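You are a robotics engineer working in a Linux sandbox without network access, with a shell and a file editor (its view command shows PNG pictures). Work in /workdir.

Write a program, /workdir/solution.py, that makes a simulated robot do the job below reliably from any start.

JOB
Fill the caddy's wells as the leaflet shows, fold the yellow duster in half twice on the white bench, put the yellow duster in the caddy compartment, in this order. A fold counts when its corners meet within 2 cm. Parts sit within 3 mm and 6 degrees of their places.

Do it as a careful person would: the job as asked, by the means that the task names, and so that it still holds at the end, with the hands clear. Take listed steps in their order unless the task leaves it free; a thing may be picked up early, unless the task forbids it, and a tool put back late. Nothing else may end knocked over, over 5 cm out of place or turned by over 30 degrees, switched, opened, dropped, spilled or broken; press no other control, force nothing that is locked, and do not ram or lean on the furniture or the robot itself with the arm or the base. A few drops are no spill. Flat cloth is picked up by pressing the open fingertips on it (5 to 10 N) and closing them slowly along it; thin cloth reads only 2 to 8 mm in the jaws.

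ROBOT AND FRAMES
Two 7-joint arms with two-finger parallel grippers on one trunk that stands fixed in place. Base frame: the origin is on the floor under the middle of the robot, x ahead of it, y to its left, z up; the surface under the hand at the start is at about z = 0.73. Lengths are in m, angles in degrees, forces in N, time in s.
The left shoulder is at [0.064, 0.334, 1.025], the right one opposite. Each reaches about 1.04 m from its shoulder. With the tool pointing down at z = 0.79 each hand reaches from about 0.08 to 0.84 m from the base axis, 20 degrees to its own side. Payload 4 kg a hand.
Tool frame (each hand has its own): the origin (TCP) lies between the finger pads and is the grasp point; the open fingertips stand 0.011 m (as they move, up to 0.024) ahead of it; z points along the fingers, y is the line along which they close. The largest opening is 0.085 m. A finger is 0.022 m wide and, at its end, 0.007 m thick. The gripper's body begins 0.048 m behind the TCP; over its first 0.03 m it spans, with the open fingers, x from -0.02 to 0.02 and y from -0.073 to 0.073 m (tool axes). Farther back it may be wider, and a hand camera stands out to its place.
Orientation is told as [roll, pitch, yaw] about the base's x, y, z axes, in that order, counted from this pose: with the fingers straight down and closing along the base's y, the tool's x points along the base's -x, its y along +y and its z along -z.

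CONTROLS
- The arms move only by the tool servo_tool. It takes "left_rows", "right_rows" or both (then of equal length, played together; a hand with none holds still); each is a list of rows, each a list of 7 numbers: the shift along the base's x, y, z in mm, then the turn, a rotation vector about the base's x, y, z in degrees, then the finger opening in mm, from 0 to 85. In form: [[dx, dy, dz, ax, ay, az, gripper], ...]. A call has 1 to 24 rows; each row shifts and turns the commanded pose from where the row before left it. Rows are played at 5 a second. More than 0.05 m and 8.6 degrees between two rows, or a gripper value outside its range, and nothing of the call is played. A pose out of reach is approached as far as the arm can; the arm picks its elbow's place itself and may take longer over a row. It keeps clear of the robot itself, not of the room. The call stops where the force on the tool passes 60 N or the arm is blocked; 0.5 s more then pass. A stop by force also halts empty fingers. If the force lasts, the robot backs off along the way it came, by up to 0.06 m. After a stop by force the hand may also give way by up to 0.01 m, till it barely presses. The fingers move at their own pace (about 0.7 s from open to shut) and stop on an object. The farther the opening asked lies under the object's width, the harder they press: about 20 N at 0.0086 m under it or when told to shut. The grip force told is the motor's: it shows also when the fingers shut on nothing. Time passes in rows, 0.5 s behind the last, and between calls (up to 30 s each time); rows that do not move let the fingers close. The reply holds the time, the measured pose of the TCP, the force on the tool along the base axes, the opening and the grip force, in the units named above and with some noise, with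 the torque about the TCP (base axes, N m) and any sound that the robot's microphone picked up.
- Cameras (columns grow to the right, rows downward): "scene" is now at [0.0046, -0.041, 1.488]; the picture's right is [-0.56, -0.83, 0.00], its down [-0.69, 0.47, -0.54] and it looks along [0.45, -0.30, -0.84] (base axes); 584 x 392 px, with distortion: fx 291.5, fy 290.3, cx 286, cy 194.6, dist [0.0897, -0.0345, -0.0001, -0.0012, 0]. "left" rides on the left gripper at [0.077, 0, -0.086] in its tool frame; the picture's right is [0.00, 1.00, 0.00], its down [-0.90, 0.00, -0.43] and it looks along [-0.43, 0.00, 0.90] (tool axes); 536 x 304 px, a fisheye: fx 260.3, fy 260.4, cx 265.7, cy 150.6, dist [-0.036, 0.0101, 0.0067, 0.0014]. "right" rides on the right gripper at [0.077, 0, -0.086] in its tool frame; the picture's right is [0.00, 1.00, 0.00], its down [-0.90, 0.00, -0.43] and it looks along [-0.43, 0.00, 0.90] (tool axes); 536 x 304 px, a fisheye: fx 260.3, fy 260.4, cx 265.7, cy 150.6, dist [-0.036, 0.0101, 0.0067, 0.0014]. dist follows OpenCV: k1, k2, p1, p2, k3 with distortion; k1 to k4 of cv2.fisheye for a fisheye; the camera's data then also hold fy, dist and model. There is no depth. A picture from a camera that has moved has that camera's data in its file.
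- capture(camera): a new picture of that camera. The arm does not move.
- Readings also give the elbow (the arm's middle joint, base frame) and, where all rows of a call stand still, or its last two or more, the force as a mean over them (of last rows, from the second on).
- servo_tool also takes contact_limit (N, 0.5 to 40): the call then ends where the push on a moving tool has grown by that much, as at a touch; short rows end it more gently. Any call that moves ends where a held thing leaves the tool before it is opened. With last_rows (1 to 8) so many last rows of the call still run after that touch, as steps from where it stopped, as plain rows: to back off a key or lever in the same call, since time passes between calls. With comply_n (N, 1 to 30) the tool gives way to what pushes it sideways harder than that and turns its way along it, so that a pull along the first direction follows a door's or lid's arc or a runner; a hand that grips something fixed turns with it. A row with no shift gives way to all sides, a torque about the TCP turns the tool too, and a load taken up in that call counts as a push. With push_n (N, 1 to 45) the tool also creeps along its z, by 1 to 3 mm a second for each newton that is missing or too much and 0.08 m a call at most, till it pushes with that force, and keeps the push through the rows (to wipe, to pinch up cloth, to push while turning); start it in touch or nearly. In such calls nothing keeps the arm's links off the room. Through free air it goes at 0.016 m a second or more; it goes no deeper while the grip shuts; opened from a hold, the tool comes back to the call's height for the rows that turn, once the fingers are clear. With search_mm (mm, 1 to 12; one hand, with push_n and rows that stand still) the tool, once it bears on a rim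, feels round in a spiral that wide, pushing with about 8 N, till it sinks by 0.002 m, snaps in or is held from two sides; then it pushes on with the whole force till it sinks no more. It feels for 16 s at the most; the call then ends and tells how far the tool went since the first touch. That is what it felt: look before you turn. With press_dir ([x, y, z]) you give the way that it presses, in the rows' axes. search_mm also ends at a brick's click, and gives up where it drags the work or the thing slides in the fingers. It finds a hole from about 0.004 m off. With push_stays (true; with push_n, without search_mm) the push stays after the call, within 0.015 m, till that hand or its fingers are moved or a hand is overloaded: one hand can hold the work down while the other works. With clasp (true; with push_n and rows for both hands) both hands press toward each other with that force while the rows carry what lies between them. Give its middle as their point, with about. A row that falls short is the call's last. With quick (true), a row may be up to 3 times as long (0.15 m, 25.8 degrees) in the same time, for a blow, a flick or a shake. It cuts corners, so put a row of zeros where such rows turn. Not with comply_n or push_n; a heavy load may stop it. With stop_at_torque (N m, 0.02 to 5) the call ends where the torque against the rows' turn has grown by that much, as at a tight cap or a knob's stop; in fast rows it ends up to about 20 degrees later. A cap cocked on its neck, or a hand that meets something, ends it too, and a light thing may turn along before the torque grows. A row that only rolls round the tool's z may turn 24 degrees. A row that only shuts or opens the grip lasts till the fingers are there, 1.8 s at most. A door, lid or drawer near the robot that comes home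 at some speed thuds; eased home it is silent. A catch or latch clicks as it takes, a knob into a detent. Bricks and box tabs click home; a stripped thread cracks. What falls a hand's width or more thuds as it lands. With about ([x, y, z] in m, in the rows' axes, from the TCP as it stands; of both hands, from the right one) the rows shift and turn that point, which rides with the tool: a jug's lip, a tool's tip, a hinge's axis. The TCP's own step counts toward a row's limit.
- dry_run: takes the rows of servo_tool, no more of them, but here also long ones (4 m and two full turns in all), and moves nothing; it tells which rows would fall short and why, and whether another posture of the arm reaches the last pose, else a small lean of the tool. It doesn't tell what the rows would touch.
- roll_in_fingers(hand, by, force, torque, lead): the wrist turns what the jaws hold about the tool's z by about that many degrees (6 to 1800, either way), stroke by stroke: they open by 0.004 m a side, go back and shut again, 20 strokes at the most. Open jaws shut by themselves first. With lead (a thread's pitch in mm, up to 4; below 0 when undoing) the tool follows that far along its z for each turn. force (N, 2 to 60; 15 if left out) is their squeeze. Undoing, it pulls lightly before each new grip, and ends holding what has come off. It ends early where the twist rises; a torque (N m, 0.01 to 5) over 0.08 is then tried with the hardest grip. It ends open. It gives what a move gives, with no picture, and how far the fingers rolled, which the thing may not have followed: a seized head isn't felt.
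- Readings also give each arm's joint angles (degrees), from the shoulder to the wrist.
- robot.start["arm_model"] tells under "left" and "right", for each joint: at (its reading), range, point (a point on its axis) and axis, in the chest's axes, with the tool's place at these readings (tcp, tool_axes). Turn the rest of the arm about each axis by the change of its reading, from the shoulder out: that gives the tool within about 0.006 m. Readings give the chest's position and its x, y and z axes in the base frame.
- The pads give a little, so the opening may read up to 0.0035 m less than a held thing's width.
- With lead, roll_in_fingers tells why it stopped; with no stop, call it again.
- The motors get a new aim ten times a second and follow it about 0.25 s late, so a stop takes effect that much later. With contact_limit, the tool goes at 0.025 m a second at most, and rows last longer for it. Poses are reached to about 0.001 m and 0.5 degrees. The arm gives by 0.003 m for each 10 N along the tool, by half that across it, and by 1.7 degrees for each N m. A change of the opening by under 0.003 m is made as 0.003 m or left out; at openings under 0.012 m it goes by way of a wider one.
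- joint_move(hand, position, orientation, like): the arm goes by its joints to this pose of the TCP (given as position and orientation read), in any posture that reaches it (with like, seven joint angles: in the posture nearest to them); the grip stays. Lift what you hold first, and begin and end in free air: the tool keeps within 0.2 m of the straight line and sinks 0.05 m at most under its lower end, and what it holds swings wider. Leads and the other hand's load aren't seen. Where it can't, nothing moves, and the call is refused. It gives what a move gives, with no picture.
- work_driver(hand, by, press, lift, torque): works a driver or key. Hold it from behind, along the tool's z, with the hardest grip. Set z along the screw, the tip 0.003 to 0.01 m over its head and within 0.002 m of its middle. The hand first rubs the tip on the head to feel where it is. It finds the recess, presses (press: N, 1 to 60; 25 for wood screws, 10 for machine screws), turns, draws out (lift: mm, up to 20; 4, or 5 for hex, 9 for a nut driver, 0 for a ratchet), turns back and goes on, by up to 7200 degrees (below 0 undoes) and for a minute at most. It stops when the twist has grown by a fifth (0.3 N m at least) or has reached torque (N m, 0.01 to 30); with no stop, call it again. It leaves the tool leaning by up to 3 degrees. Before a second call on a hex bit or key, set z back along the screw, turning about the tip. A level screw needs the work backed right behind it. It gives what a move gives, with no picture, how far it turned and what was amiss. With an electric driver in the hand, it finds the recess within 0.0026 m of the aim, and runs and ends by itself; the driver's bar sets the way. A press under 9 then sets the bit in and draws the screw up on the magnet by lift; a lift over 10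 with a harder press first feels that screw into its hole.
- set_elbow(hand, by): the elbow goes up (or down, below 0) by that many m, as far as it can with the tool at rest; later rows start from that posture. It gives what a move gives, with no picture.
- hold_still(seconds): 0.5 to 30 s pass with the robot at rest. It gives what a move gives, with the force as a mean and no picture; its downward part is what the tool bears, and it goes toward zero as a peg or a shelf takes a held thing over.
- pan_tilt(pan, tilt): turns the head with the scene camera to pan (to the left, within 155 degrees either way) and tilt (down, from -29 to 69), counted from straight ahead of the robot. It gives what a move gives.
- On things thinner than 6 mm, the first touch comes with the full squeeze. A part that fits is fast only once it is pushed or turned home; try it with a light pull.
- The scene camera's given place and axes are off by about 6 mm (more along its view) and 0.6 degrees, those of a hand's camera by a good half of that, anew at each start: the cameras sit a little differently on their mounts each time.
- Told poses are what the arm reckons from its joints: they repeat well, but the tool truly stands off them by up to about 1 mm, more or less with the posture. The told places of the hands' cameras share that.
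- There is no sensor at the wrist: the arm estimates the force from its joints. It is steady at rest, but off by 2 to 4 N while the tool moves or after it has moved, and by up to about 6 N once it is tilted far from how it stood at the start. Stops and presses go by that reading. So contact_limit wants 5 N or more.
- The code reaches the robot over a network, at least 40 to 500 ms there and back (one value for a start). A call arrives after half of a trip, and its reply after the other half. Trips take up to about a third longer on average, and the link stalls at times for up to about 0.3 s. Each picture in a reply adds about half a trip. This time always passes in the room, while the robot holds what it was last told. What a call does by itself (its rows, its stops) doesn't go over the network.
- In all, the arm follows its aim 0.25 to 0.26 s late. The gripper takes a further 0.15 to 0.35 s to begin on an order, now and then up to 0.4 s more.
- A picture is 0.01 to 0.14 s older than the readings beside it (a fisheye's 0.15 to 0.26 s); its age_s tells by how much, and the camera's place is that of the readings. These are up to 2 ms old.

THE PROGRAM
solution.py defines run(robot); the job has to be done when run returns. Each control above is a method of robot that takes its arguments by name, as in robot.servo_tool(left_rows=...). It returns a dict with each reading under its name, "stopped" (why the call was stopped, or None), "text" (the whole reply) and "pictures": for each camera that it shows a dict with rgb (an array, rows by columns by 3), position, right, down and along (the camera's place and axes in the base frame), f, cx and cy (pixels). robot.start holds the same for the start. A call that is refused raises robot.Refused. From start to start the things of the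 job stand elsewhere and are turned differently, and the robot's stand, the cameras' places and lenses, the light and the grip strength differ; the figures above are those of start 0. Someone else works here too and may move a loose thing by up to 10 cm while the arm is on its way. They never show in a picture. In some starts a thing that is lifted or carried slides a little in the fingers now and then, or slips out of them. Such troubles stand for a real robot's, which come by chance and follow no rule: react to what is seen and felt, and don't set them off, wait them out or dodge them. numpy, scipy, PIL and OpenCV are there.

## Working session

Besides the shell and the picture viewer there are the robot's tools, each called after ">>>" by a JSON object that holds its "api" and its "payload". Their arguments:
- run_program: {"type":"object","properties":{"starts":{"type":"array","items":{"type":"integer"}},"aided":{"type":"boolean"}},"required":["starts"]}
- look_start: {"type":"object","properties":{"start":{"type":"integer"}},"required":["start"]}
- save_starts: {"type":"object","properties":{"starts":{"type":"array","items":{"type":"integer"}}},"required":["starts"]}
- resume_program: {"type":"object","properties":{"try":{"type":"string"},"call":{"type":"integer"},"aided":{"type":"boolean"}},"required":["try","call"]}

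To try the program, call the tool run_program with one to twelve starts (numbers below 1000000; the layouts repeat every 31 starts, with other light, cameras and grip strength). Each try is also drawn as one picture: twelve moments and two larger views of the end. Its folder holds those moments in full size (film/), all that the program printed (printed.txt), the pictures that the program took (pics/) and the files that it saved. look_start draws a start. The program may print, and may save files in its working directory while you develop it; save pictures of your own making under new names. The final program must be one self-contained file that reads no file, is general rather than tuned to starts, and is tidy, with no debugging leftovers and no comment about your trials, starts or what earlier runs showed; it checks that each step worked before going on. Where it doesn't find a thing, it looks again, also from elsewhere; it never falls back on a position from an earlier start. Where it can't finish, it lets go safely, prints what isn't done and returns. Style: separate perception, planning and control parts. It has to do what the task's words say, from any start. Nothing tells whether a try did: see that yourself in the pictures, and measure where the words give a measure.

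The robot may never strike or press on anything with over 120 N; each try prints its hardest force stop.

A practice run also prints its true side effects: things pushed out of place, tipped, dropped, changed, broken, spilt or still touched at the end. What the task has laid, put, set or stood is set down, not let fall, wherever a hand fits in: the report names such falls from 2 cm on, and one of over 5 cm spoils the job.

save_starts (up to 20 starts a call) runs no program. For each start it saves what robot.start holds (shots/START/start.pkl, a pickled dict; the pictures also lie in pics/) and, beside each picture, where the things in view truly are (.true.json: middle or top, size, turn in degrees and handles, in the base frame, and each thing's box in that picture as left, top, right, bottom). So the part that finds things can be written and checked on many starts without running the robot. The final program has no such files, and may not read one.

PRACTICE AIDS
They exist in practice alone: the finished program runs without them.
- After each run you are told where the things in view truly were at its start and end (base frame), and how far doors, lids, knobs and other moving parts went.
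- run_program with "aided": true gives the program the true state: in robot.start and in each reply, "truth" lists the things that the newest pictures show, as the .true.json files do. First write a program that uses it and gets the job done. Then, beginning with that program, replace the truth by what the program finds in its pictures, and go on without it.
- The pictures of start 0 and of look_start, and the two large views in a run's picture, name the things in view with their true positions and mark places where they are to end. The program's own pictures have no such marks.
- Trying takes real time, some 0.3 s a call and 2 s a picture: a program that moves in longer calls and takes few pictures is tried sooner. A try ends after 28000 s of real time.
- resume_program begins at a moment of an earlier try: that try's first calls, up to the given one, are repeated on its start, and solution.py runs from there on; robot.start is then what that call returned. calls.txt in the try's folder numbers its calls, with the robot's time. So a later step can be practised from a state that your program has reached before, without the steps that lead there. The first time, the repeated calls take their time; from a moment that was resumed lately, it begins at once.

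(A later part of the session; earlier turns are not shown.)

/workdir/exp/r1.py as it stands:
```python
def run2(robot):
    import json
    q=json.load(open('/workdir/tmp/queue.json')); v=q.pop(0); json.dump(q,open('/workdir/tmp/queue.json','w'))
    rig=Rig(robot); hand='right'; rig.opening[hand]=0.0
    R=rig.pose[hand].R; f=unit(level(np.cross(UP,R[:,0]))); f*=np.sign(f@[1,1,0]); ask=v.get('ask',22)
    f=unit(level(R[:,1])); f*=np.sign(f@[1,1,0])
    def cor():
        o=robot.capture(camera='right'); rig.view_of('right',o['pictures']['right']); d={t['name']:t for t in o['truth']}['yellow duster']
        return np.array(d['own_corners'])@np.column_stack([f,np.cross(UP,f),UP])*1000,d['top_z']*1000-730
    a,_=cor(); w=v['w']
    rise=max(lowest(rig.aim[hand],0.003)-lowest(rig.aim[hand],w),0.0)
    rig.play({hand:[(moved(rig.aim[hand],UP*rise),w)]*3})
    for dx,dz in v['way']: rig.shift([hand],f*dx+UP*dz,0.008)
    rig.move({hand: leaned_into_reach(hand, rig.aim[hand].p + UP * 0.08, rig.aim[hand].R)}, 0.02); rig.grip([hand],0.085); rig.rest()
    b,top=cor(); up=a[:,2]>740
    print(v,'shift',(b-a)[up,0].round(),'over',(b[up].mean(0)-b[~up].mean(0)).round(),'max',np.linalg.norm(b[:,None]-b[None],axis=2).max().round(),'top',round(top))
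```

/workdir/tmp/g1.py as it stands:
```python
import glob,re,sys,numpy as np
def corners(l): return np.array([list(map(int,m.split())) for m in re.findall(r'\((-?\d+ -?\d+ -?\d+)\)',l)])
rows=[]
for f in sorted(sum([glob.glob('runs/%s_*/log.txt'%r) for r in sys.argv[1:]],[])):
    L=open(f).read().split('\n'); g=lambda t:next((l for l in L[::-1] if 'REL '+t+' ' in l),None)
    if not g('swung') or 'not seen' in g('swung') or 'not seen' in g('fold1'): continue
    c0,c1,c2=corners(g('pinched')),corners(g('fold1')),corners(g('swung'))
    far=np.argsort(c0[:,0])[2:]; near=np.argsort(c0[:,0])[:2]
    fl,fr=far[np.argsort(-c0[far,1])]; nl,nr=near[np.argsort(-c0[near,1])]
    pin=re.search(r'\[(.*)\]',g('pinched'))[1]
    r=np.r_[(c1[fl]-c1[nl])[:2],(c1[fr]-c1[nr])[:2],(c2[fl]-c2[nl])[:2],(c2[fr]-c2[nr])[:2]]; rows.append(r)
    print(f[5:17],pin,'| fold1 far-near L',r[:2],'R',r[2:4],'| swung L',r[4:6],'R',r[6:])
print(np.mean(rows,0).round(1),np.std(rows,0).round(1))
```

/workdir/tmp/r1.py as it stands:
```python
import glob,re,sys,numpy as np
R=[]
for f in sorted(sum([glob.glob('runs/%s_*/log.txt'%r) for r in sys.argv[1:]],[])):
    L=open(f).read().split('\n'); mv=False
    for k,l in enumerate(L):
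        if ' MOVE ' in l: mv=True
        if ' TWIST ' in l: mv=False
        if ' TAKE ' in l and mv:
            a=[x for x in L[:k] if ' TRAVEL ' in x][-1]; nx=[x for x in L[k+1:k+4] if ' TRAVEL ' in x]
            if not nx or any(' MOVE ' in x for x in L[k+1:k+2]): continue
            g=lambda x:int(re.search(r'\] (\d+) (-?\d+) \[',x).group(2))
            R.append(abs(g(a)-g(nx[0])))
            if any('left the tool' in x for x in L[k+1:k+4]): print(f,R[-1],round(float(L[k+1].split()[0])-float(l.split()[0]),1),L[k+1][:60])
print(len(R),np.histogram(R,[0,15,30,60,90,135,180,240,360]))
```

>>> {"api": "run_program", "payload": {"starts": [688,701,702,703,704,706,707,708,709,710,711,712], "aided": true}}

```text
start 688: the program ran to its end; ended at 900 s after 565 calls; force stops 0; side effects: none; picture: runs/055_start688/film.png
truly, at the start (base frame, m): wooden caddy middle [0.395, 0.069, 0.752], turned -139.0 degrees; green wax pot middle [0.518, 0.237, 0.761], turned -45.0 degrees; orange polish bottle middle [0.68, 0.077, 0.744], turned 38.0 degrees; blue polish bottle middle [0.637, 0.041, 0.768], turned -30.0 degrees; white swab tube middle [0.513, 0.354, 0.764], turned 151.0 degrees; red buffing brush middle [0.574, 0.421, 0.766], turned 15.0 degrees; yellow duster middle [0.696, -0.146, 0.73], its own corners [[0.514, -0.165, 0.731], [0.707, -0.323, 0.731], [0.869, -0.13, 0.731], [0.676, 0.027, 0.731]], 100% lying open; white bench top [0.653, 0.049, 0.73], turned -45.0 degrees; caddy compartment top [0.378, 0.089, 0.745], turned -139.0 degrees; polishing project board middle [0.459, 0.11, 0.734], turned -45.0 degrees; light switch rocker middle [0.731, 0.377, 1.193], turned to 7.0 degrees (shut -7.0, open 7.0); polishing kit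 leaflet middle [0.766, 0.204, 0.863], turned -45.0 degrees; door lever middle [0.503, 0.66, 1.021], turned to -0.0 degrees (shut 0.0, open 40.0)
truly, at the end (base frame, m): wooden caddy middle [0.394, 0.069, 0.752], turned -139.0 degrees; green wax pot middle [0.523, 0.059, 0.769], turned -137.0 degrees; orange polish bottle middle [0.484, 0.024, 0.785], turned -140.0 degrees; blue polish bottle middle [0.448, -0.006, 0.785], turned -139.0 degrees; white swab tube middle [0.414, -0.036, 0.781], turned -139.0 degrees; red buffing brush middle [0.382, -0.064, 0.783], turned 95.0 degrees; yellow duster middle [0.363, 0.084, 0.751], its own corners [[0.276, 0.087, 0.748], [0.28, 0.087, 0.747], [0.285, 0.088, 0.746], [0.285, 0.084, 0.749]], 26% lying open; white bench top [0.653, 0.049, 0.73], turned -45.0 degrees; caddy compartment top [0.377, 0.089, 0.745], turned -139.0 degrees; door lever middle [0.503, 0.66, 1.021], turned to -0.0 degrees (shut 0.0, open 40.0); polishing project board middle [0.459, 0.11, 0.734], turned -45.0 degrees; light switch rocker middle [0.731, 0.377, 1.193], turned to 7.0 degrees (shut -7.0, open 7.0)
truly, parts that move: light switch rocker turns from -7 (shut) to 7 (open) degrees: 7 at the start, 7 to 7 on the way, 7 at the end; door lever turns from 0 (shut) to 40 (open) degrees: -0 at the start, -0 to -0 on the way, -0 at the end
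Done.

start 701: the program ran to its end; ended at 715 s after 478 calls; force stops 0; side effects: none; picture: runs/055_start701/film.png
truly, at the start (base frame, m): wooden caddy middle [0.511, -0.021, 0.752], turned 147.0 degrees; green wax pot middle [0.523, 0.328, 0.752], turned 32.0 degrees; orange polish bottle middle [0.632, 0.134, 0.777], turned -131.0 degrees; blue polish bottle middle [0.45, 0.202, 0.777], turned 92.0 degrees; white swab tube middle [0.557, 0.286, 0.764], turned 134.0 degrees; red buffing brush middle [0.759, 0.035, 0.766], turned -139.0 degrees; yellow duster middle [0.723, -0.131, 0.73], its own corners [[0.54, -0.129, 0.731], [0.713, -0.308, 0.731], [0.897, -0.135, 0.731], [0.723, 0.045, 0.731]], 100% lying open; white bench top [0.689, 0.014, 0.73], turned -45.0 degrees; caddy compartment top [0.526, 0.001, 0.745], turned 147.0 degrees; polishing project board middle [0.494, 0.074, 0.734], turned -45.0 degrees; polishing kit leaflet middle [0.801, 0.169, 0.863], turned -45.0 degrees
truly, at the end (base frame, m): wooden caddy middle [0.511, -0.02, 0.752], turned 146.0 degrees; green wax pot middle [0.535, -0.146, 0.769], turned 147.0 degrees; orange polish bottle middle [0.491, -0.119, 0.785], turned 146.0 degrees; blue polish bottle middle [0.451, -0.092, 0.785], turned 146.0 degrees; white swab tube middle [0.414, -0.067, 0.781], turned 146.0 degrees; red buffing brush middle [0.38, -0.044, 0.783], turned -168.0 degrees; yellow duster middle [0.542, -0.001, 0.751], its own corners [[0.557, -0.087, 0.747], [0.565, -0.081, 0.747], [0.561, -0.078, 0.746], [0.556, -0.077, 0.748]], 27% lying open; white bench top [0.689, 0.014, 0.73], turned -45.0 degrees; caddy compartment top [0.525, 0.001, 0.745], turned 146.0 degrees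; door lever middle [0.538, 0.625, 1.021], turned to -0.0 degrees (shut 0.0, open 40.0); polishing project board middle [0.494, 0.074, 0.734], turned -45.0 degrees; door middle [0.334, 0.829, 0.999], turned to 0.0 degrees (shut 0.0, open 100.0)
truly, parts that move: door lever turns from 0 (shut) to 40 (open) degrees: -0 at the start, -0 to -0 on the way, -0 at the end; door turns from 0 (shut) to 100 (open) degrees: 0 at the start, 0 to 0 on the way, 0 at the end; light switch rocker turns from -7 (shut) to 7 (open) degrees: 7 at the start, 7 to 7 on the way, 7 at the end
Done.

start 702: the program ran to its end; ended at 1082 s after 580 calls; force stops 0; side effects: none; picture: runs/055_start702/film.png
truly, at the start (base frame, m): wooden caddy middle [0.439, -0.015, 0.752], turned -43.0 degrees; green wax pot middle [0.544, 0.252, 0.752], turned 138.0 degrees; orange polish bottle middle [0.613, 0.067, 0.777], turned 123.0 degrees; blue polish bottle middle [0.68, -0.008, 0.744], turned 39.0 degrees; white swab tube middle [0.676, -0.042, 0.764], turned 30.0 degrees; red buffing brush middle [0.564, 0.108, 0.775], turned -43.0 degrees; yellow duster middle [0.723, -0.202, 0.73], its own corners [[0.54, -0.2, 0.731], [0.713, -0.379, 0.731], [0.897, -0.205, 0.731], [0.723, -0.026, 0.731]], 100% lying open; white bench top [0.689, -0.057, 0.73], turned -45.0 degrees; caddy compartment top [0.421, -0.034, 0.745], turned -43.0 degrees; polishing project board middle [0.468, 0.017, 0.734], turned -43.0 degrees; light switch rocker middle [0.766, 0.271, 1.193], turned to 7.0 degrees (shut -7.0, open 7.0); polishing kit leaflet middle [0.801, 0.098, 0.863], turned -45.0 degrees; door lever middle [0.538, 0.554, 1.021], turned to -0.0 degrees (shut 0.0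, open 40.0)
truly, at the end (base frame, m): wooden caddy middle [0.438, -0.014, 0.752], turned -43.0 degrees; green wax pot middle [0.435, 0.114, 0.769], turned -44.0 degrees; orange polish bottle middle [0.473, 0.078, 0.785], turned -43.0 degrees; blue polish bottle middle [0.509, 0.046, 0.785], turned -43.0 degrees; white swab tube middle [0.542, 0.016, 0.781], turned -44.0 degrees; red buffing brush middle [0.572, -0.013, 0.783], turned -54.0 degrees; yellow duster middle [0.425, -0.047, 0.751], its own corners [[0.434, -0.134, 0.748], [0.435, -0.129, 0.747], [0.432, -0.126, 0.746], [0.433, -0.124, 0.749]], 26% lying open; white bench top [0.689, -0.057, 0.73], turned -45.0 degrees; caddy compartment top [0.421, -0.033, 0.745], turned -43.0 degrees; door lever middle [0.538, 0.554, 1.021], turned to -0.0 degrees (shut 0.0, open 40.0); polishing project board middle [0.468, 0.017, 0.734], turned -43.0 degrees; light switch rocker middle [0.766, 0.271, 1.193], turned to 7.0 degrees (shut -7.0, open 7.0)
truly, parts that move: light switch rocker turns from -7 (shut) to 7 (open) degrees: 7 at the start, 7 to 7 on the way, 7 at the end; door lever turns from 0 (shut) to 40 (open) degrees: -0 at the start, -0 to -0 on the way, -0 at the end
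Done.

start 703: the program ran to its end; ended at 602 s after 432 calls; force stops 0; side effects: none; picture: runs/055_start703/film.png
truly, at the start (base frame, m): wooden caddy middle [0.413, 0.077, 0.752], turned -45.0 degrees; green wax pot middle [0.507, 0.248, 0.761], turned -44.0 degrees; orange polish bottle middle [0.616, 0.138, 0.777], turned 50.0 degrees; blue polish bottle middle [0.558, 0.166, 0.777], turned -67.0 degrees; white swab tube middle [0.682, 0.038, 0.765], turned -12.0 degrees; red buffing brush middle [0.658, 0.092, 0.766], turned 158.0 degrees; yellow duster middle [0.687, -0.095, 0.73], its own corners [[0.504, -0.093, 0.731], [0.678, -0.273, 0.731], [0.861, -0.099, 0.731], [0.688, 0.08, 0.731]], 100% lying open; white bench top [0.653, 0.049, 0.73], turned -45.0 degrees; caddy compartment top [0.395, 0.058, 0.745], turned -45.0 degrees; polishing project board middle [0.444, 0.107, 0.734], turned -45.0 degrees; polishing kit leaflet middle [0.756, 0.201, 0.863], turned -45.0 degrees; door lever middle [0.503, 0.66, 1.021], turned to -0.0 degrees (shut 0.0, open 40.0)
truly, at the end (base frame, m): wooden caddy middle [0.413, 0.077, 0.752], turned -45.0 degrees; green wax pot middle [0.414, 0.206, 0.769], turned -44.0 degrees; orange polish bottle middle [0.451, 0.168, 0.785], turned -44.0 degrees; blue polish bottle middle [0.485, 0.135, 0.785], turned -44.0 degrees; white swab tube middle [0.517, 0.103, 0.781], turned -45.0 degrees; red buffing brush middle [0.546, 0.074, 0.783], turned 158.0 degrees; yellow duster middle [0.4, 0.045, 0.75], its own corners [[0.403, -0.042, 0.747], [0.411, -0.038, 0.747], [0.408, -0.034, 0.746], [0.403, -0.032, 0.748]], 28% lying open; white bench top [0.653, 0.049, 0.73], turned -45.0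 degrees; caddy compartment top [0.395, 0.058, 0.745], turned -45.0 degrees; door lever middle [0.503, 0.66, 1.021], turned to -0.0 degrees (shut 0.0, open 40.0); polishing project board middle [0.444, 0.107, 0.734], turned -45.0 degrees; light switch rocker middle [0.731, 0.377, 1.193], turned to 7.0 degrees (shut -7.0, open 7.0)
truly, parts that move: door lever turns from 0 (shut) to 40 (open) degrees: -0 at the start, -0 to -0 on the way, -0 at the end; light switch rocker turns from -7 (shut) to 7 (open) degrees: 7 at the start, 7 to 7 on the way, 7 at the end
Done.

start 704: the program ran to its end; ended at 758 s after 485 calls; force stops 0; side effects: none; picture: runs/055_start704/film.png
truly, at the start (base frame, m): wooden caddy middle [0.43, 0.06, 0.752], turned -44.0 degrees; green wax pot middle [0.517, 0.219, 0.761], turned -44.0 degrees; orange polish bottle middle [0.64, 0.028, 0.768], turned -129.0 degrees; blue polish bottle middle [0.473, 0.261, 0.777], turned -44.0 degrees; white swab tube middle [0.5, 0.354, 0.764], turned 152.0 degrees; red buffing brush middle [0.65, 0.109, 0.775], turned -29.0 degrees; yellow duster middle [0.729, -0.136, 0.73], its own corners [[0.546, -0.127, 0.731], [0.713, -0.313, 0.731], [0.902, -0.146, 0.731], [0.736, 0.039, 0.731]], 100% lying open; white bench top [0.653, 0.049, 0.73], turned -45.0 degrees; caddy compartment top [0.412, 0.041, 0.745], turned -44.0 degrees; polishing project board middle [0.46, 0.091, 0.734], turned -44.0 degrees; polishing kit leaflet middle [0.747, 0.199, 0.863], turned -45.0 degrees; door lever middle [0.503, 0.66, 1.021], turned to -0.0 degrees (shut 0.0, open 40.0)
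truly, at the end (base frame, m): wooden caddy middle [0.43, 0.059, 0.752], turned -44.0 degrees; green wax pot middle [0.429, 0.188, 0.769], turned -44.0 degrees; orange polish bottle middle [0.467, 0.152, 0.785], turned -43.0 degrees; blue polish bottle middle [0.502, 0.118, 0.785], turned -44.0 degrees; white swab tube middle [0.533, 0.088, 0.781], turned -45.0 degrees; red buffing brush middle [0.563, 0.058, 0.783], turned -30.0 degrees; yellow duster middle [0.413, 0.027, 0.753], its own corners [[0.422, -0.059, 0.748], [0.425, -0.052, 0.746], [0.433, -0.048, 0.746], [0.417, -0.049, 0.748]], 24% lying open; white bench top [0.653, 0.049, 0.73], turned -45.0 degrees; caddy compartment top [0.412, 0.041, 0.745], turned -44.0 degrees; door lever middle [0.503, 0.66, 1.021], turned to -0.0 degrees (shut 0.0, open 40.0); polishing project board middle [0.46, 0.09, 0.734], turned -44.0 degrees; polishing kit leaflet middle [0.747, 0.199, 0.863], turned -45.0 degrees
truly, parts that move: door lever turns from 0 (shut) to 40 (open) degrees: -0 at the start, -0 to -0 on the way, -0 at the end; door turns from 0 (shut) to 100 (open) degrees: 0 at the start, 0 to 0 on the way, 0 at the end; light switch rocker turns from -7 (shut) to 7 (open) degrees: 7 at the start, 7 to 7 on the way, 7 at the end
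Done.

start 706: the program ran to its end; ended at 755 s after 504 calls; force stops 0; side effects: none; picture: runs/055_start706/film.png
truly, at the start (base frame, m): wooden caddy middle [0.407, 0.102, 0.752], turned -139.0 degrees; green wax pot middle [0.55, 0.368, 0.752], turned 159.0 degrees; orange polish bottle middle [0.668, 0.1, 0.768], turned -33.0 degrees; blue polish bottle middle [0.476, 0.279, 0.777], turned -45.0 degrees; white swab tube middle [0.596, 0.066, 0.773], turned -96.0 degrees; red buffing brush middle [0.558, 0.197, 0.775], turned -45.0 degrees; yellow duster middle [0.732, -0.14, 0.73], its own corners [[0.55, -0.158, 0.731], [0.742, -0.317, 0.731], [0.905, -0.125, 0.731], [0.713, 0.034, 0.731]], 100% lying open; white bench top [0.653, 0.049, 0.73], turned -45.0 degrees; caddy compartment top [0.39, 0.121, 0.745], turned -139.0 degrees; polishing project board middle [0.459, 0.11, 0.734], turned -45.0 degrees; polishing kit leaflet middle [0.766, 0.204, 0.863], turned -45.0 degrees; light switch rocker middle [0.731, 0.377, 1.193], turned to 7.0 degrees (shut -7.0, open 7.0)
truly, at the end (base frame, m): wooden caddy middle [0.407, 0.102, 0.752], turned -138.0 degrees; green wax pot middle [0.537, 0.093, 0.769], turned -139.0 degrees; orange polish bottle middle [0.497, 0.058, 0.785], turned -138.0 degrees; blue polish bottle middle [0.462, 0.027, 0.785], turned -138.0 degrees; white swab tube middle [0.428, -0.003, 0.781], turned -138.0 degrees; red buffing brush middle [0.397, -0.031, 0.783], turned -74.0 degrees; yellow duster middle [0.378, 0.12, 0.751], its own corners [[0.291, 0.118, 0.747], [0.295, 0.119, 0.746], [0.298, 0.118, 0.746], [0.302, 0.117, 0.749]], 26% lying open; white bench top [0.653, 0.049, 0.73],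 turned -45.0 degrees; caddy compartment top [0.39, 0.121, 0.745], turned -138.0 degrees; door lever middle [0.503, 0.66, 1.021], turned to -0.0 degrees (shut 0.0, open 40.0); polishing project board middle [0.459, 0.11, 0.734], turned -45.0 degrees; light switch rocker middle [0.731, 0.377, 1.193], turned to 7.0 degrees (shut -7.0, open 7.0)
truly, parts that move: light switch rocker turns from -7 (shut) to 7 (open) degrees: 7 at the start, 7 to 7 on the way, 7 at the end; door lever turns from 0 (shut) to 40 (open) degrees: -0 at the start, -0 to -0 on the way, -0 at the end
green wax pot: it is not where it was seen
Done.

start 707: the program ran to its end; ended at 756 s after 490 calls; force stops 0; side effects: none; picture: runs/055_start707/film.png
truly, at the start (base frame, m): wooden caddy middle [0.359, -0.197, 0.752], turned -90.0 degrees; green wax pot middle [0.544, -0.22, 0.761], turned -119.0 degrees; orange polish bottle middle [0.673, -0.09, 0.768], turned 21.0 degrees; blue polish bottle middle [0.534, -0.089, 0.777], turned -90.0 degrees; white swab tube middle [0.614, -0.072, 0.764], turned 18.0 degrees; red buffing brush middle [0.556, -0.375, 0.766], turned -127.0 degrees; yellow duster middle [0.373, -0.492, 0.73], its own corners [[0.224, -0.386, 0.731], [0.264, -0.632, 0.731], [0.513, -0.595, 0.731], [0.473, -0.349, 0.731]], 100% lying open; white bench top [0.497, -0.377, 0.73], turned -90.0 degrees; caddy compartment top [0.333, -0.197, 0.745], turned -90.0 degrees; polishing project board middle [0.402, -0.197, 0.734], turned -90.0 degrees; polishing kit leaflet middle [0.686, -0.347, 0.863], turned -90.0 degrees; light switch rocker middle [0.784, -0.2, 1.193], turned to 7.0 degrees (shut -7.0, open 7.0); primer can middle [0.717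, -0.677, 0.809], turned -105.0 degrees; door lever middle [0.822, 0.161, 1.021], turned to -0.0 degrees (shut 0.0, open 40.0)
truly, at the end (base frame, m): wooden caddy middle [0.359, -0.197, 0.752], turned -90.0 degrees; green wax pot middle [0.451, -0.108, 0.769], turned -91.0 degrees; orange polish bottle middle [0.451, -0.16, 0.785], turned -90.0 degrees; blue polish bottle middle [0.451, -0.207, 0.785], turned -90.0 degrees; white swab tube middle [0.451, -0.252, 0.781], turned -92.0 degrees; red buffing brush middle [0.451, -0.294, 0.783], turned -117.0 degrees; yellow duster middle [0.328, -0.209, 0.75], its own corners [[0.272, -0.274, 0.747], [0.276, -0.277, 0.747], [0.278, -0.273, 0.746], [0.279, -0.267, 0.749]], 27% lying open; white bench top [0.497, -0.377, 0.73], turned -90.0 degrees; caddy compartment top [0.333, -0.197, 0.745], turned -90.0 degrees
truly, parts that move: light switch rocker turns from -7 (shut) to 7 (open) degrees: 7 at the start, 7 to 7 on the way, 7 at the end; door lever turns from 0 (shut) to 40 (open) degrees: -0 at the start, -0 to -0 on the way, -0 at the end
Done.

start 708: the program ran to its end; ended at 964 s after 610 calls; force stops 0; side effects: none; picture: runs/055_start708/film.png
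truly, at the start (base frame, m): wooden caddy middle [0.499, 0.079, 0.752], turned -45.0 degrees; green wax pot middle [0.549, 0.262, 0.761], turned -132.0 degrees; orange polish bottle middle [0.725, 0.063, 0.745], turned 37.0 degrees; blue polish bottle middle [0.369, 0.172, 0.768], turned 139.0 degrees; white swab tube middle [0.671, 0.033, 0.764], turned 155.0 degrees; red buffing brush middle [0.572, 0.351, 0.766], turned -144.0 degrees; yellow duster middle [0.767, -0.145, 0.73], its own corners [[0.584, -0.129, 0.731], [0.743, -0.321, 0.731], [0.939, -0.163, 0.731], [0.781, 0.03, 0.731]], 100% lying open; white bench top [0.724, 0.049, 0.73], turned -45.0 degrees; caddy compartment top [0.481, 0.061, 0.745], turned -45.0 degrees; polishing project board middle [0.53, 0.11, 0.734], turned -45.0 degrees; polishing kit leaflet middle [0.836, 0.204, 0.863], turned -45.0 degrees; door lever middle [0.573, 0.66, 1.021], turned to -0.0 degrees (shut 0.0, open 40.0)
truly, at the end (base frame, m): wooden caddy middle [0.499, 0.079, 0.752], turned -45.0 degrees; green wax pot middle [0.5, 0.208, 0.769], turned -45.0 degrees; orange polish bottle middle [0.538, 0.17, 0.785], turned -44.0 degrees; blue polish bottle middle [0.572, 0.137, 0.785], turned -46.0 degrees; white swab tube middle [0.602, 0.106, 0.781], turned -45.0 degrees; red buffing brush middle [0.633, 0.076, 0.783], turned -145.0 degrees; yellow duster middle [0.482, 0.047, 0.752], its own corners [[0.49, -0.04, 0.748], [0.487, -0.034, 0.747], [0.486, -0.03, 0.746], [0.488, -0.031, 0.749]], 27% lying open; white bench top [0.724, 0.049, 0.73], turned -45.0 degrees; caddy compartment top [0.481, 0.061, 0.745], turned -45.0 degrees; door middle [0.369, 0.864, 0.999], turned to 0.0 degrees (shut 0.0, open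 100.0); door lever middle [0.573, 0.66, 1.021], turned to -0.0 degrees (shut 0.0, open 40.0)
truly, parts that move: door lever turns from 0 (shut) to 40 (open) degrees: -0 at the start, -0 to -0 on the way, -0 at the end; door turns from 0 (shut) to 100 (open) degrees: 0 at the start, 0 to 0 on the way, 0 at the end
Done.

start 709: the program ran to its end; ended at 691 s after 479 calls; force stops 0; side effects: none; picture: runs/055_start709/film.png
truly, at the start (base frame, m): wooden caddy middle [0.359, -0.147, 0.752], turned -90.0 degrees; green wax pot middle [0.537, 0.001, 0.756], turned 56.0 degrees; orange polish bottle middle [0.516, -0.116, 0.777], turned -138.0 degrees; blue polish bottle middle [0.641, -0.032, 0.768], turned 103.0 degrees; white swab tube middle [0.532, -0.234, 0.773], turned -52.0 degrees; red buffing brush middle [0.546, -0.335, 0.767], turned 66.0 degrees; yellow duster middle [0.419, -0.454, 0.73], its own corners [[0.291, -0.323, 0.731], [0.286, -0.572, 0.731], [0.539, -0.579, 0.731], [0.543, -0.33, 0.73]], 100% lying open; white bench top [0.497, -0.327, 0.73], turned -90.0 degrees; caddy compartment top [0.333, -0.147, 0.745], turned -90.0 degrees; primer can middle [0.717, -0.627, 0.809], turned -105.0 degrees; polishing project board middle [0.402, -0.147, 0.734], turned -90.0 degrees; polishing kit leaflet middle [0.686, -0.297, 0.863], turned -90.0 degrees; silicone tub middle [0.697, -0.807, 0.78], turned -76.0 degrees
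truly, at the end (base frame, m): wooden caddy middle [0.359, -0.147, 0.752], turned -90.0 degrees; green wax pot middle [0.451, -0.056, 0.769], turned -91.0 degrees; orange polish bottle middle [0.451, -0.109, 0.785], turned -91.0 degrees; blue polish bottle middle [0.451, -0.157, 0.785], turned -91.0 degrees; white swab tube middle [0.451, -0.201, 0.781], turned -90.0 degrees; red buffing brush middle [0.451, -0.243, 0.783], turned 85.0 degrees; yellow duster middle [0.323, -0.156, 0.752], its own corners [[0.269, -0.227, 0.748], [0.274, -0.219, 0.747], [0.277, -0.216, 0.746], [0.274, -0.218, 0.749]], 26% lying open; white bench top [0.497, -0.327, 0.73], turned -90.0 degrees; caddy compartment top [0.333, -0.147, 0.745], turned -90.0 degrees
truly, parts that move: door lever turns from 0 (shut) to 40 (open) degrees: -0 at the start, -0 to -0 on the way, -0 at the end
Done.

start 710: the program ran to its end; ended at 714 s after 481 calls; force stops 0; side effects: none; picture: runs/055_start710/film.png
truly, at the start (base frame, m): wooden caddy middle [0.418, 0.131, 0.752], turned -135.0 degrees; green wax pot middle [0.509, 0.294, 0.761], turned 111.0 degrees; orange polish bottle middle [0.558, 0.24, 0.777], turned -136.0 degrees; blue polish bottle middle [0.447, 0.354, 0.777], turned -46.0 degrees; white swab tube middle [0.526, 0.382, 0.764], turned 10.0 degrees; red buffing brush middle [0.638, 0.127, 0.766], turned -71.0 degrees; yellow duster middle [0.687, -0.025, 0.73], its own corners [[0.504, -0.023, 0.731], [0.678, -0.202, 0.731], [0.861, -0.029, 0.731], [0.688, 0.151, 0.731]], 100% lying open; white bench top [0.653, 0.12, 0.73], turned -45.0 degrees; caddy compartment top [0.399, 0.15, 0.745], turned -135.0 degrees; light switch rocker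 middle [0.731, 0.448, 1.193], turned to 7.0 degrees (shut -7.0, open 7.0); door lever middle [0.503, 0.731, 1.021], turned to -0.0 degrees (shut 0.0, open 40.0); polishing project board middle [0.428, 0.184, 0.734], turned -46.0 degrees; polishing kit leaflet middle [0.766, 0.275, 0.863], turned -45.0 degrees
truly, at the end (base frame, m): wooden caddy middle [0.418, 0.131, 0.752], turned -135.0 degrees; green wax pot middle [0.547, 0.128, 0.769], turned -136.0 degrees; orange polish bottle middle [0.509, 0.092, 0.785], turned -135.0 degrees; blue polish bottle middle [0.476, 0.058, 0.785], turned -137.0 degrees; white swab tube middle [0.444, 0.027, 0.781], turned -135.0 degrees; red buffing brush middle [0.415, -0.002, 0.783], turned -93.0 degrees; yellow duster middle [0.385, 0.144, 0.75], its own corners [[0.296, 0.142, 0.747], [0.303, 0.138, 0.747], [0.307, 0.139, 0.746], [0.306, 0.141, 0.749]], 28% lying open; white bench top [0.653, 0.12, 0.73], turned -45.0 degrees; caddy compartment top [0.4, 0.149, 0.745], turned -135.0 degrees; door middle [0.298, 0.935, 0.999], turned to 0.0 degrees (shut 0.0, open 100.0); door lever middle [0.503, 0.731, 1.021], turned to -0.0 degrees (shut 0.0, open 40.0)
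truly, parts that move: light switch rocker turns from -7 (shut) to 7 (open) degrees: 7 at the start, 7 to 7 on the way, 7 at the end; door lever turns from 0 (shut) to 40 (open) degrees: -0 at the start, -0 to -0 on the way, -0 at the end; door turns from 0 (shut) to 100 (open) degrees: 0 at the start, 0 to 0 on the way, 0 at the end
Done.

start 711: the program ran to its end; ended at 792 s after 461 calls; force stops 0; side effects: none; picture: runs/055_start711/film.png
truly, at the start (base frame, m): wooden caddy middle [0.426, 0.068, 0.752], turned -44.0 degrees; green wax pot middle [0.523, 0.212, 0.761], turned 27.0 degrees; orange polish bottle middle [0.625, 0.118, 0.777], turned -44.0 degrees; blue polish bottle middle [0.472, 0.3, 0.777], turned 149.0 degrees; white swab tube middle [0.391, 0.268, 0.764], turned 51.0 degrees; red buffing brush middle [0.666, 0.072, 0.766], turned -152.0 degrees; yellow duster middle [0.734, -0.149, 0.73], its own corners [[0.552, -0.129, 0.731], [0.707, -0.325, 0.731], [0.906, -0.171, 0.731], [0.752, 0.025, 0.731]], 100% lying open; white bench top [0.653, 0.049, 0.73], turned -45.0 degrees; caddy compartment top [0.408, 0.05, 0.745], turned -44.0 degrees; polishing kit leaflet middle [0.76, 0.202, 0.863], turned -44.0 degrees; polishing project board middle [0.456, 0.099, 0.734], turned -44.0 degrees; door lever middle [0.503, 0.66, 1.021], turned to -0.0 degrees (shut 0.0, open 40.0)
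truly, at the end (base frame, m): wooden caddy middle [0.426, 0.068, 0.752], turned -44.0 degrees; green wax pot middle [0.425, 0.197, 0.769], turned -44.0 degrees; orange polish bottle middle [0.463, 0.16, 0.785], turned -45.0 degrees; blue polish bottle middle [0.497, 0.126, 0.785], turned -43.0 degrees; white swab tube middle [0.529, 0.096, 0.781], turned -45.0 degrees; red buffing brush middle [0.559, 0.067, 0.783], turned -151.0 degrees; yellow duster middle [0.41, 0.036, 0.751], its own corners [[0.416, -0.051, 0.747], [0.416, -0.047, 0.747], [0.417, -0.043, 0.746], [0.415, -0.04, 0.749]], 26% lying open; white bench top [0.653, 0.049, 0.73], turned -45.0 degrees; caddy compartment top [0.408, 0.05, 0.745], turned -44.0 degrees; door lever middle [0.503, 0.66, 1.021], turned to -0.0 degrees (shut 0.0, open 40.0); light switch rocker middle [0.731, 0.377, 1.193], turned to 7.0 degrees (shut -7.0, open 7.0); polishing project board middle [0.456, 0.099, 0.734], turned -44.0 degrees
truly, parts that move: door lever turns from 0 (shut) to 40 (open) degrees: -0 at the start, -0 to -0 on the way, -0 at the end; light switch rocker turns from -7 (shut) to 7 (open) degrees: 7 at the start, 7 to 7 on the way, 7 at the end
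Done.

start 712: the program ran to its end; ended at 743 s after 488 calls; force stops 0; side effects: none; picture: runs/055_start712/film.png
truly, at the start (base frame, m): wooden caddy middle [0.359, -0.147, 0.752], turned -90.0 degrees; green wax pot middle [0.559, -0.029, 0.761], turned 153.0 degrees; orange polish bottle middle [0.536, -0.347, 0.769], turned 178.0 degrees; blue polish bottle middle [0.436, 0.006, 0.768], turned -90.0 degrees; white swab tube middle [0.554, -0.157, 0.773], turned -97.0 degrees; red buffing brush middle [0.495, 0.019, 0.766], turned 168.0 degrees; yellow duster middle [0.419, -0.454, 0.73], its own corners [[0.291, -0.323, 0.731], [0.286, -0.572, 0.731], [0.539, -0.579, 0.731], [0.543, -0.33, 0.73]], 100% lying open; white bench top [0.497, -0.327, 0.73], turned -90.0 degrees; caddy compartment top [0.333, -0.147, 0.745], turned -90.0 degrees; door middle [0.822, 0.5, 0.999], turned to 0.0 degrees (shut 0.0, open 100.0); primer can middle [0.717, -0.627, 0.809], turned -105.0 degrees; door lever middle [0.822, 0.211, 1.021], turned to -0.0 degrees (shut 0.0, open 40.0); silicone tub middle [0.697, -0.807, 0.78], turned -76.0 degrees; polishing kit leaflet middle [0.686, -0.297, 0.863], turned -90.0 degrees
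truly, at the end (base frame, m): wooden caddy middle [0.359, -0.147, 0.752], turned -90.0 degrees; green wax pot middle [0.45, -0.057, 0.769], turned -90.0 degrees; orange polish bottle middle [0.451, -0.11, 0.785], turned -90.0 degrees; blue polish bottle middle [0.45, -0.157, 0.785], turned -91.0 degrees; white swab tube middle [0.451, -0.202, 0.781], turned -91.0 degrees; red buffing brush middle [0.451, -0.243, 0.783], turned 147.0 degrees; yellow duster middle [0.325, -0.159, 0.75], its own corners [[0.267, -0.224, 0.748], [0.272, -0.222, 0.747], [0.273, -0.218, 0.746], [0.275, -0.218, 0.749]], 27% lying open; white bench top [0.497, -0.327, 0.73], turned -90.0 degrees; caddy compartment top [0.333, -0.147, 0.745], turned -90.0 degrees
truly, parts that move: door turns from 0 (shut) to 100 (open) degrees: 0 at the start, 0 to 0 on the way, 0 at the end; door lever turns from 0 (shut) to 40 (open) degrees: -0 at the start, -0 to -0 on the way, -0 at the end; light switch rocker turns from -7 (shut) to 7 (open) degrees: 7 at the start, 7 to 7 on the way, 7 at the end
Done.
```

```bash
cd /workdir; python3 tmp/f3.py 055; python3 tmp/g1.py 055; for d in runs/055_*; do echo $(basename $d) $(grep -E "REL (fold2|twisted|hang3|laid |end)" $d/log.txt | sed 's/.*max \([0-9]*\).*/\1/') $(grep -c AWRY $d/log.txt) $(grep -E "SETBACK|SHORT|UNWIND|REFUSED|SOUND" $d/log.txt | cut -c1-80); done; grep -E "REL|FACES|STOW|CLAMP|CORNER|SIZE" runs/055_start704/log.txt; python3 tmp/r1.py 055
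```

```text
055 688 ask 22 dip 80 side 22 low 7.5 d 0.725 grip 24.0 w Non h [31 34] shift [18 21] over [6.  0.5] bot 0.0  10 top 18 
055 701 ask 12 dip 87 side 12 low 6.1 d 0.720 grip 17.5 w Non h [23 22] shift [8 6] over [ 0.5 -1.5] bot 2.0  9 top 16 
055 702 ask 12 dip 75 side 12 low 5.4 d 0.712 grip 21.0 w Non h [25 22] shift [7 5] over [5.  2.5] bot 0.5  10 top 17 
055 703 ask 22 dip 76 side 22 low 5.2 d 0.726 grip 18.5 w Non h [24 19] shift [3 4] over [-0.5 -1.5] bot 2.0  9 top 20 
055 704 ask 12 dip 74 side 11 low 6.9 d 0.721 grip 19.0 w Non h [25 23] shift [10  7] over [-1.  -6.5] bot -6.5  14 top 15 
055 706 ask 22 dip 80 side 22 low 5.4 d 0.721 grip 20.5 w Non h [25 23] shift [6 6] over [2.5 1. ] bot 3.0  9 top 16 
055 707 ask 12 dip 43 side 14 low 5.7 d 0.687 grip 20.0 w Non h [12 18] shift [2 1] over [-1.5  2.5] bot -0.5  9 top 18 
055 708 ask 22 dip 92 side 22 low 9.2 d 0.722 grip 23.5 w Non h [33 26] shift [16  8] over [10.5 -0.5] bot 2.0  14 top 19 
055 709 ask 12 dip 47 side 12 low 6.2 d 0.674 grip 19.5 w Non h [20 15] shift [3 2] over [ 8.  -1.5] bot 0.0  13 top 19 
055 710 ask 22 dip 79 side 22 low 5.3 d 0.737 grip 21.0 w Non h [22 26] shift [7 5] over [ 4. -5.] bot 2.5  13 top 17 
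055 711 ask 12 dip 75 side 12 low 6.3 d 0.729 grip 19.0 w Non h [20 24] shift [5 7] over [4.5 1. ] bot 2.0  9 top 17 
055 712 ask 12 dip 47 side 13 low 5.3 d 0.671 grip 21.5 w Non h [22 16] shift [1 3] over [4. 2.] bot -1.0  11 top 17 
055_start688 104, 110, 110, 110 | fold1 far-near L [ 8 -1] R [6 3] | swung L [-1 10] R [-2  1]
055_start701 106, 109, 110, 108 | fold1 far-near L [ 6 -2] R [6 3] | swung L [-2  9] R [-2 -1]
055_start702 103, 114, 109, 110 | fold1 far-near L [10  2] R [3 3] | swung L [-2 11] R [-3  0]
055_start703 105, 109, 112, 107 | fold1 far-near L [ 9 -2] R [4 5] | swung L [-3 10] R [-4  0]
055_start704 105, 110, 111, 108 | fold1 far-near L [ 7 -2] R [17 -2] | swung L [1 7] R [-1 13]
055_start706 104, 111, 111, 108 | fold1 far-near L [ 7 -1] R [6 4] | swung L [ 0 10] R [-3  1]
055_start707 104, 108, 111, 109 | fold1 far-near L [11 -1] R [6 4] | swung L [-1 12] R [-3  1]
055_start708 105, 110, 111, 106 | fold1 far-near L [9 0] R [4 1] | swung L [ 0 11] R [-2  1]
055_start709 105, 110, 110, 109 | fold1 far-near L [ 9 -1] R [4 4] | swung L [ 0 10] R [-2  3]
055_start710 105, 110, 111, 109 | fold1 far-near L [ 9 -2] R [5 5] | swung L [-2 10] R [-2  2]
055_start711 105, 111, 110, 110 | fold1 far-near L [10 -3] R [7 3] | swung L [ 0 10] R [-1  3]
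055_start712 105, 109, 110, 109 | fold1 far-near L [14  1] R [4 4] | swung L [-2 15] R [-4  2]
[ 9.1 -1.   6.   3.1 -1.  10.4 -2.4  2.2] [2.  1.4 3.5 1.8 1.2 1.8 1.  3.5]
055_start688 10 10 16 16 10 19 874.3 UNWIND (-107 103) [ 18. 53. -49. 68. -142. -74. 76.]
055_start701 9 10 8 11 10 27
055_start702 10 9 16 10 10 25
055_start703 9 9 9 10 10 15
055_start704 14 16 15 18 16 17
055_start706 9 10 10 10 11 23 72.7 SETBACK it is not where it was seen
055_start707 9 11 9 8 11 34
055_start708 14 13 15 19 11 10
055_start709 13 14 14 15 14 32
055_start710 13 13 12 12 11 12
055_start711 9 10 10 11 11 15
055_start712 11 11 10 10 10 39
 496.7 REL dragged (-232 -29 1) (-242 -279 1) (9 -293 1) (20 -43 1) max 357 top 1 
 510.4 REL flat (-232 -29 1) (-242 -279 1) (9 -293 1) (20 -43 1) max 357 top 1 
 536.3 REL pinched (-214 -30 1) (-225 -279 1) (-6 -291 1) (1 -42 1) max 334 top 16 [105, 110, 111, 108]
 563.5 REL fold1 (-286 -42 1) (-282 -291 1) (-265 -293 1) (-279 -44 1) max 252 top 20 gap 17
 587.2 REL swung (-287 -175 1) (-37 -160 1) (-38 -147 1) (-286 -168 1) max 251 top 21 gap 12
 587.2 SIZE [-1.  8.  6.  3.]
 613.9 REL dragged (-323 -175 -2) (-73 -165 1) (-73 -153 1) (-322 -168 -3) max 251 top 13 
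 619.2 FACES (-304 -106) (18, -1, 12) [0.9995 0.0317 0.    ] 9 (-170 -108) 71
 625.9 REL low (-323 -175 -2) (-73 -165 1) (-73 -153 1) (-322 -168 -3) max 251 top 13 
 633.4 CLAMP None 1.9 [ 2.  -1.5  2.4] 0.5567569238025422
 633.4 REL clamped (-324 -174 3) (-73 -165 1) (-73 -153 1) (-322 -168 2) max 252 top 13 
 641.6 CORNER (-149 -171) (-155 -171) [-5.9125  0.4426  0.    ]
 641.6 REL arch (-276 -176 117) (-155 -171 1) (-153 -159 1) (-319 -145 103) max 195 top 117 
 647.2 REL laid2 (-156 -172 25) (-150 -171 1) (-151 -160 1) (-161 -166 23) max 27 top 27 
 656.9 REL fold2 (-146 -174 2) (-149 -171 1) (-149 -160 1) (-154 -170 3) max 14 top 15 
 656.9 SIZE [ 3.  8. -4.  6.]
 688.6 REL twisted (-323 -106 -1) (-321 -109 -1) (-319 -121 -5) (-315 -111 2) max 16 top 16 
 696.0 FACES (-304 -137) (18, -1, 12) [0.9988 0.0483 0.    ] 10 (-224 -133) 78
 702.5 REL low (-323 -106 -1) (-321 -109 -1) (-319 -121 -5) (-315 -111 2) max 16 top 16 
 710.3 CLAMP None 2.8 [ 2.3 -1.4  4. ] 2.906803015144194
 710.3 REL clamped (-321 -106 11) (-318 -109 9) (-317 -120 8) (-313 -112 11) max 15 top 16 
 715.7 REL hang3 (-222 -102 157) (-226 -106 154) (-226 -116 157) (-220 -108 152) max 15 top 157 
 715.7 STOW [-0.0328  0.9995  0.    ] 50.42495772115194
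 733.9 REL laid (-246 107 42) (-239 104 36) (-229 101 38) (-239 110 40) max 18 top 48 
 745.8 REL end (-244 86 18) (-237 89 16) (-229 86 16) (-241 97 18) max 16 top 46 
 745.8 SIZE [  1. -30.   5.  -1.]
70 (array([56,  4,  5,  0,  1,  2,  1,  1]), array([  0,  15,  30,  60,  90, 135, 180, 240, 360]))
```

View /workdir/runs/055_start704/film.png

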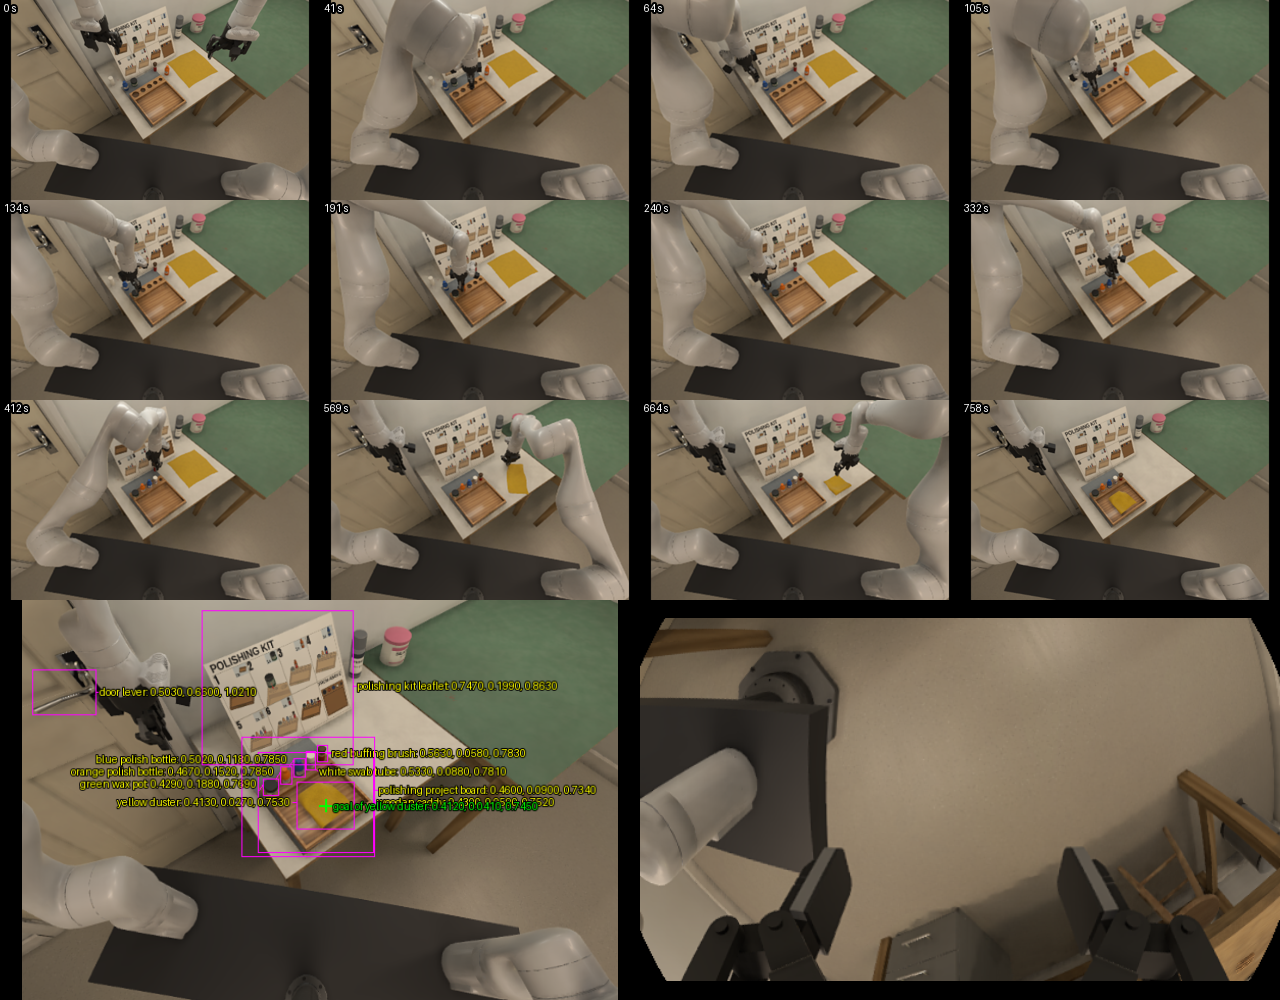

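```bash
cd /workdir && ./final.sh && wc -l solution.py && grep -n "log(\|rel(\|pickle\|open(" solution.py | head; cat final.sh; ls runs | tail -5
```

```text
2781 lines; leftovers: ['log(']
unused top: []
unused methods: []
longest lines [150, 148, 145, 145, 145] 23
2781 solution.py
510:    return np.log(np.asarray(colour, np.float32) + 0.06) @ np.float32(
#!/bin/bash
cd /workdir
python3 - <<'P'
import glob,re,ast
parts=[open(f).read().strip('\n') for f in sorted(glob.glob('src/*.py'))]
lines=[l for l in '\n\n\n'.join(parts).split('\n') if not re.match(r"\s*(log|rel)\(",l)]
s='\n'.join(lines)+'\n'
ast.parse(s); open('solution.py','w').write(s)
print(len(lines),'lines; leftovers:',re.findall(r"\b(?:log|rel|MM|label_truth)\(|_tb\b|truth",s))
P
python3 tmp/lint.py
055_start708
055_start709
055_start710
055_start711
055_start712
```

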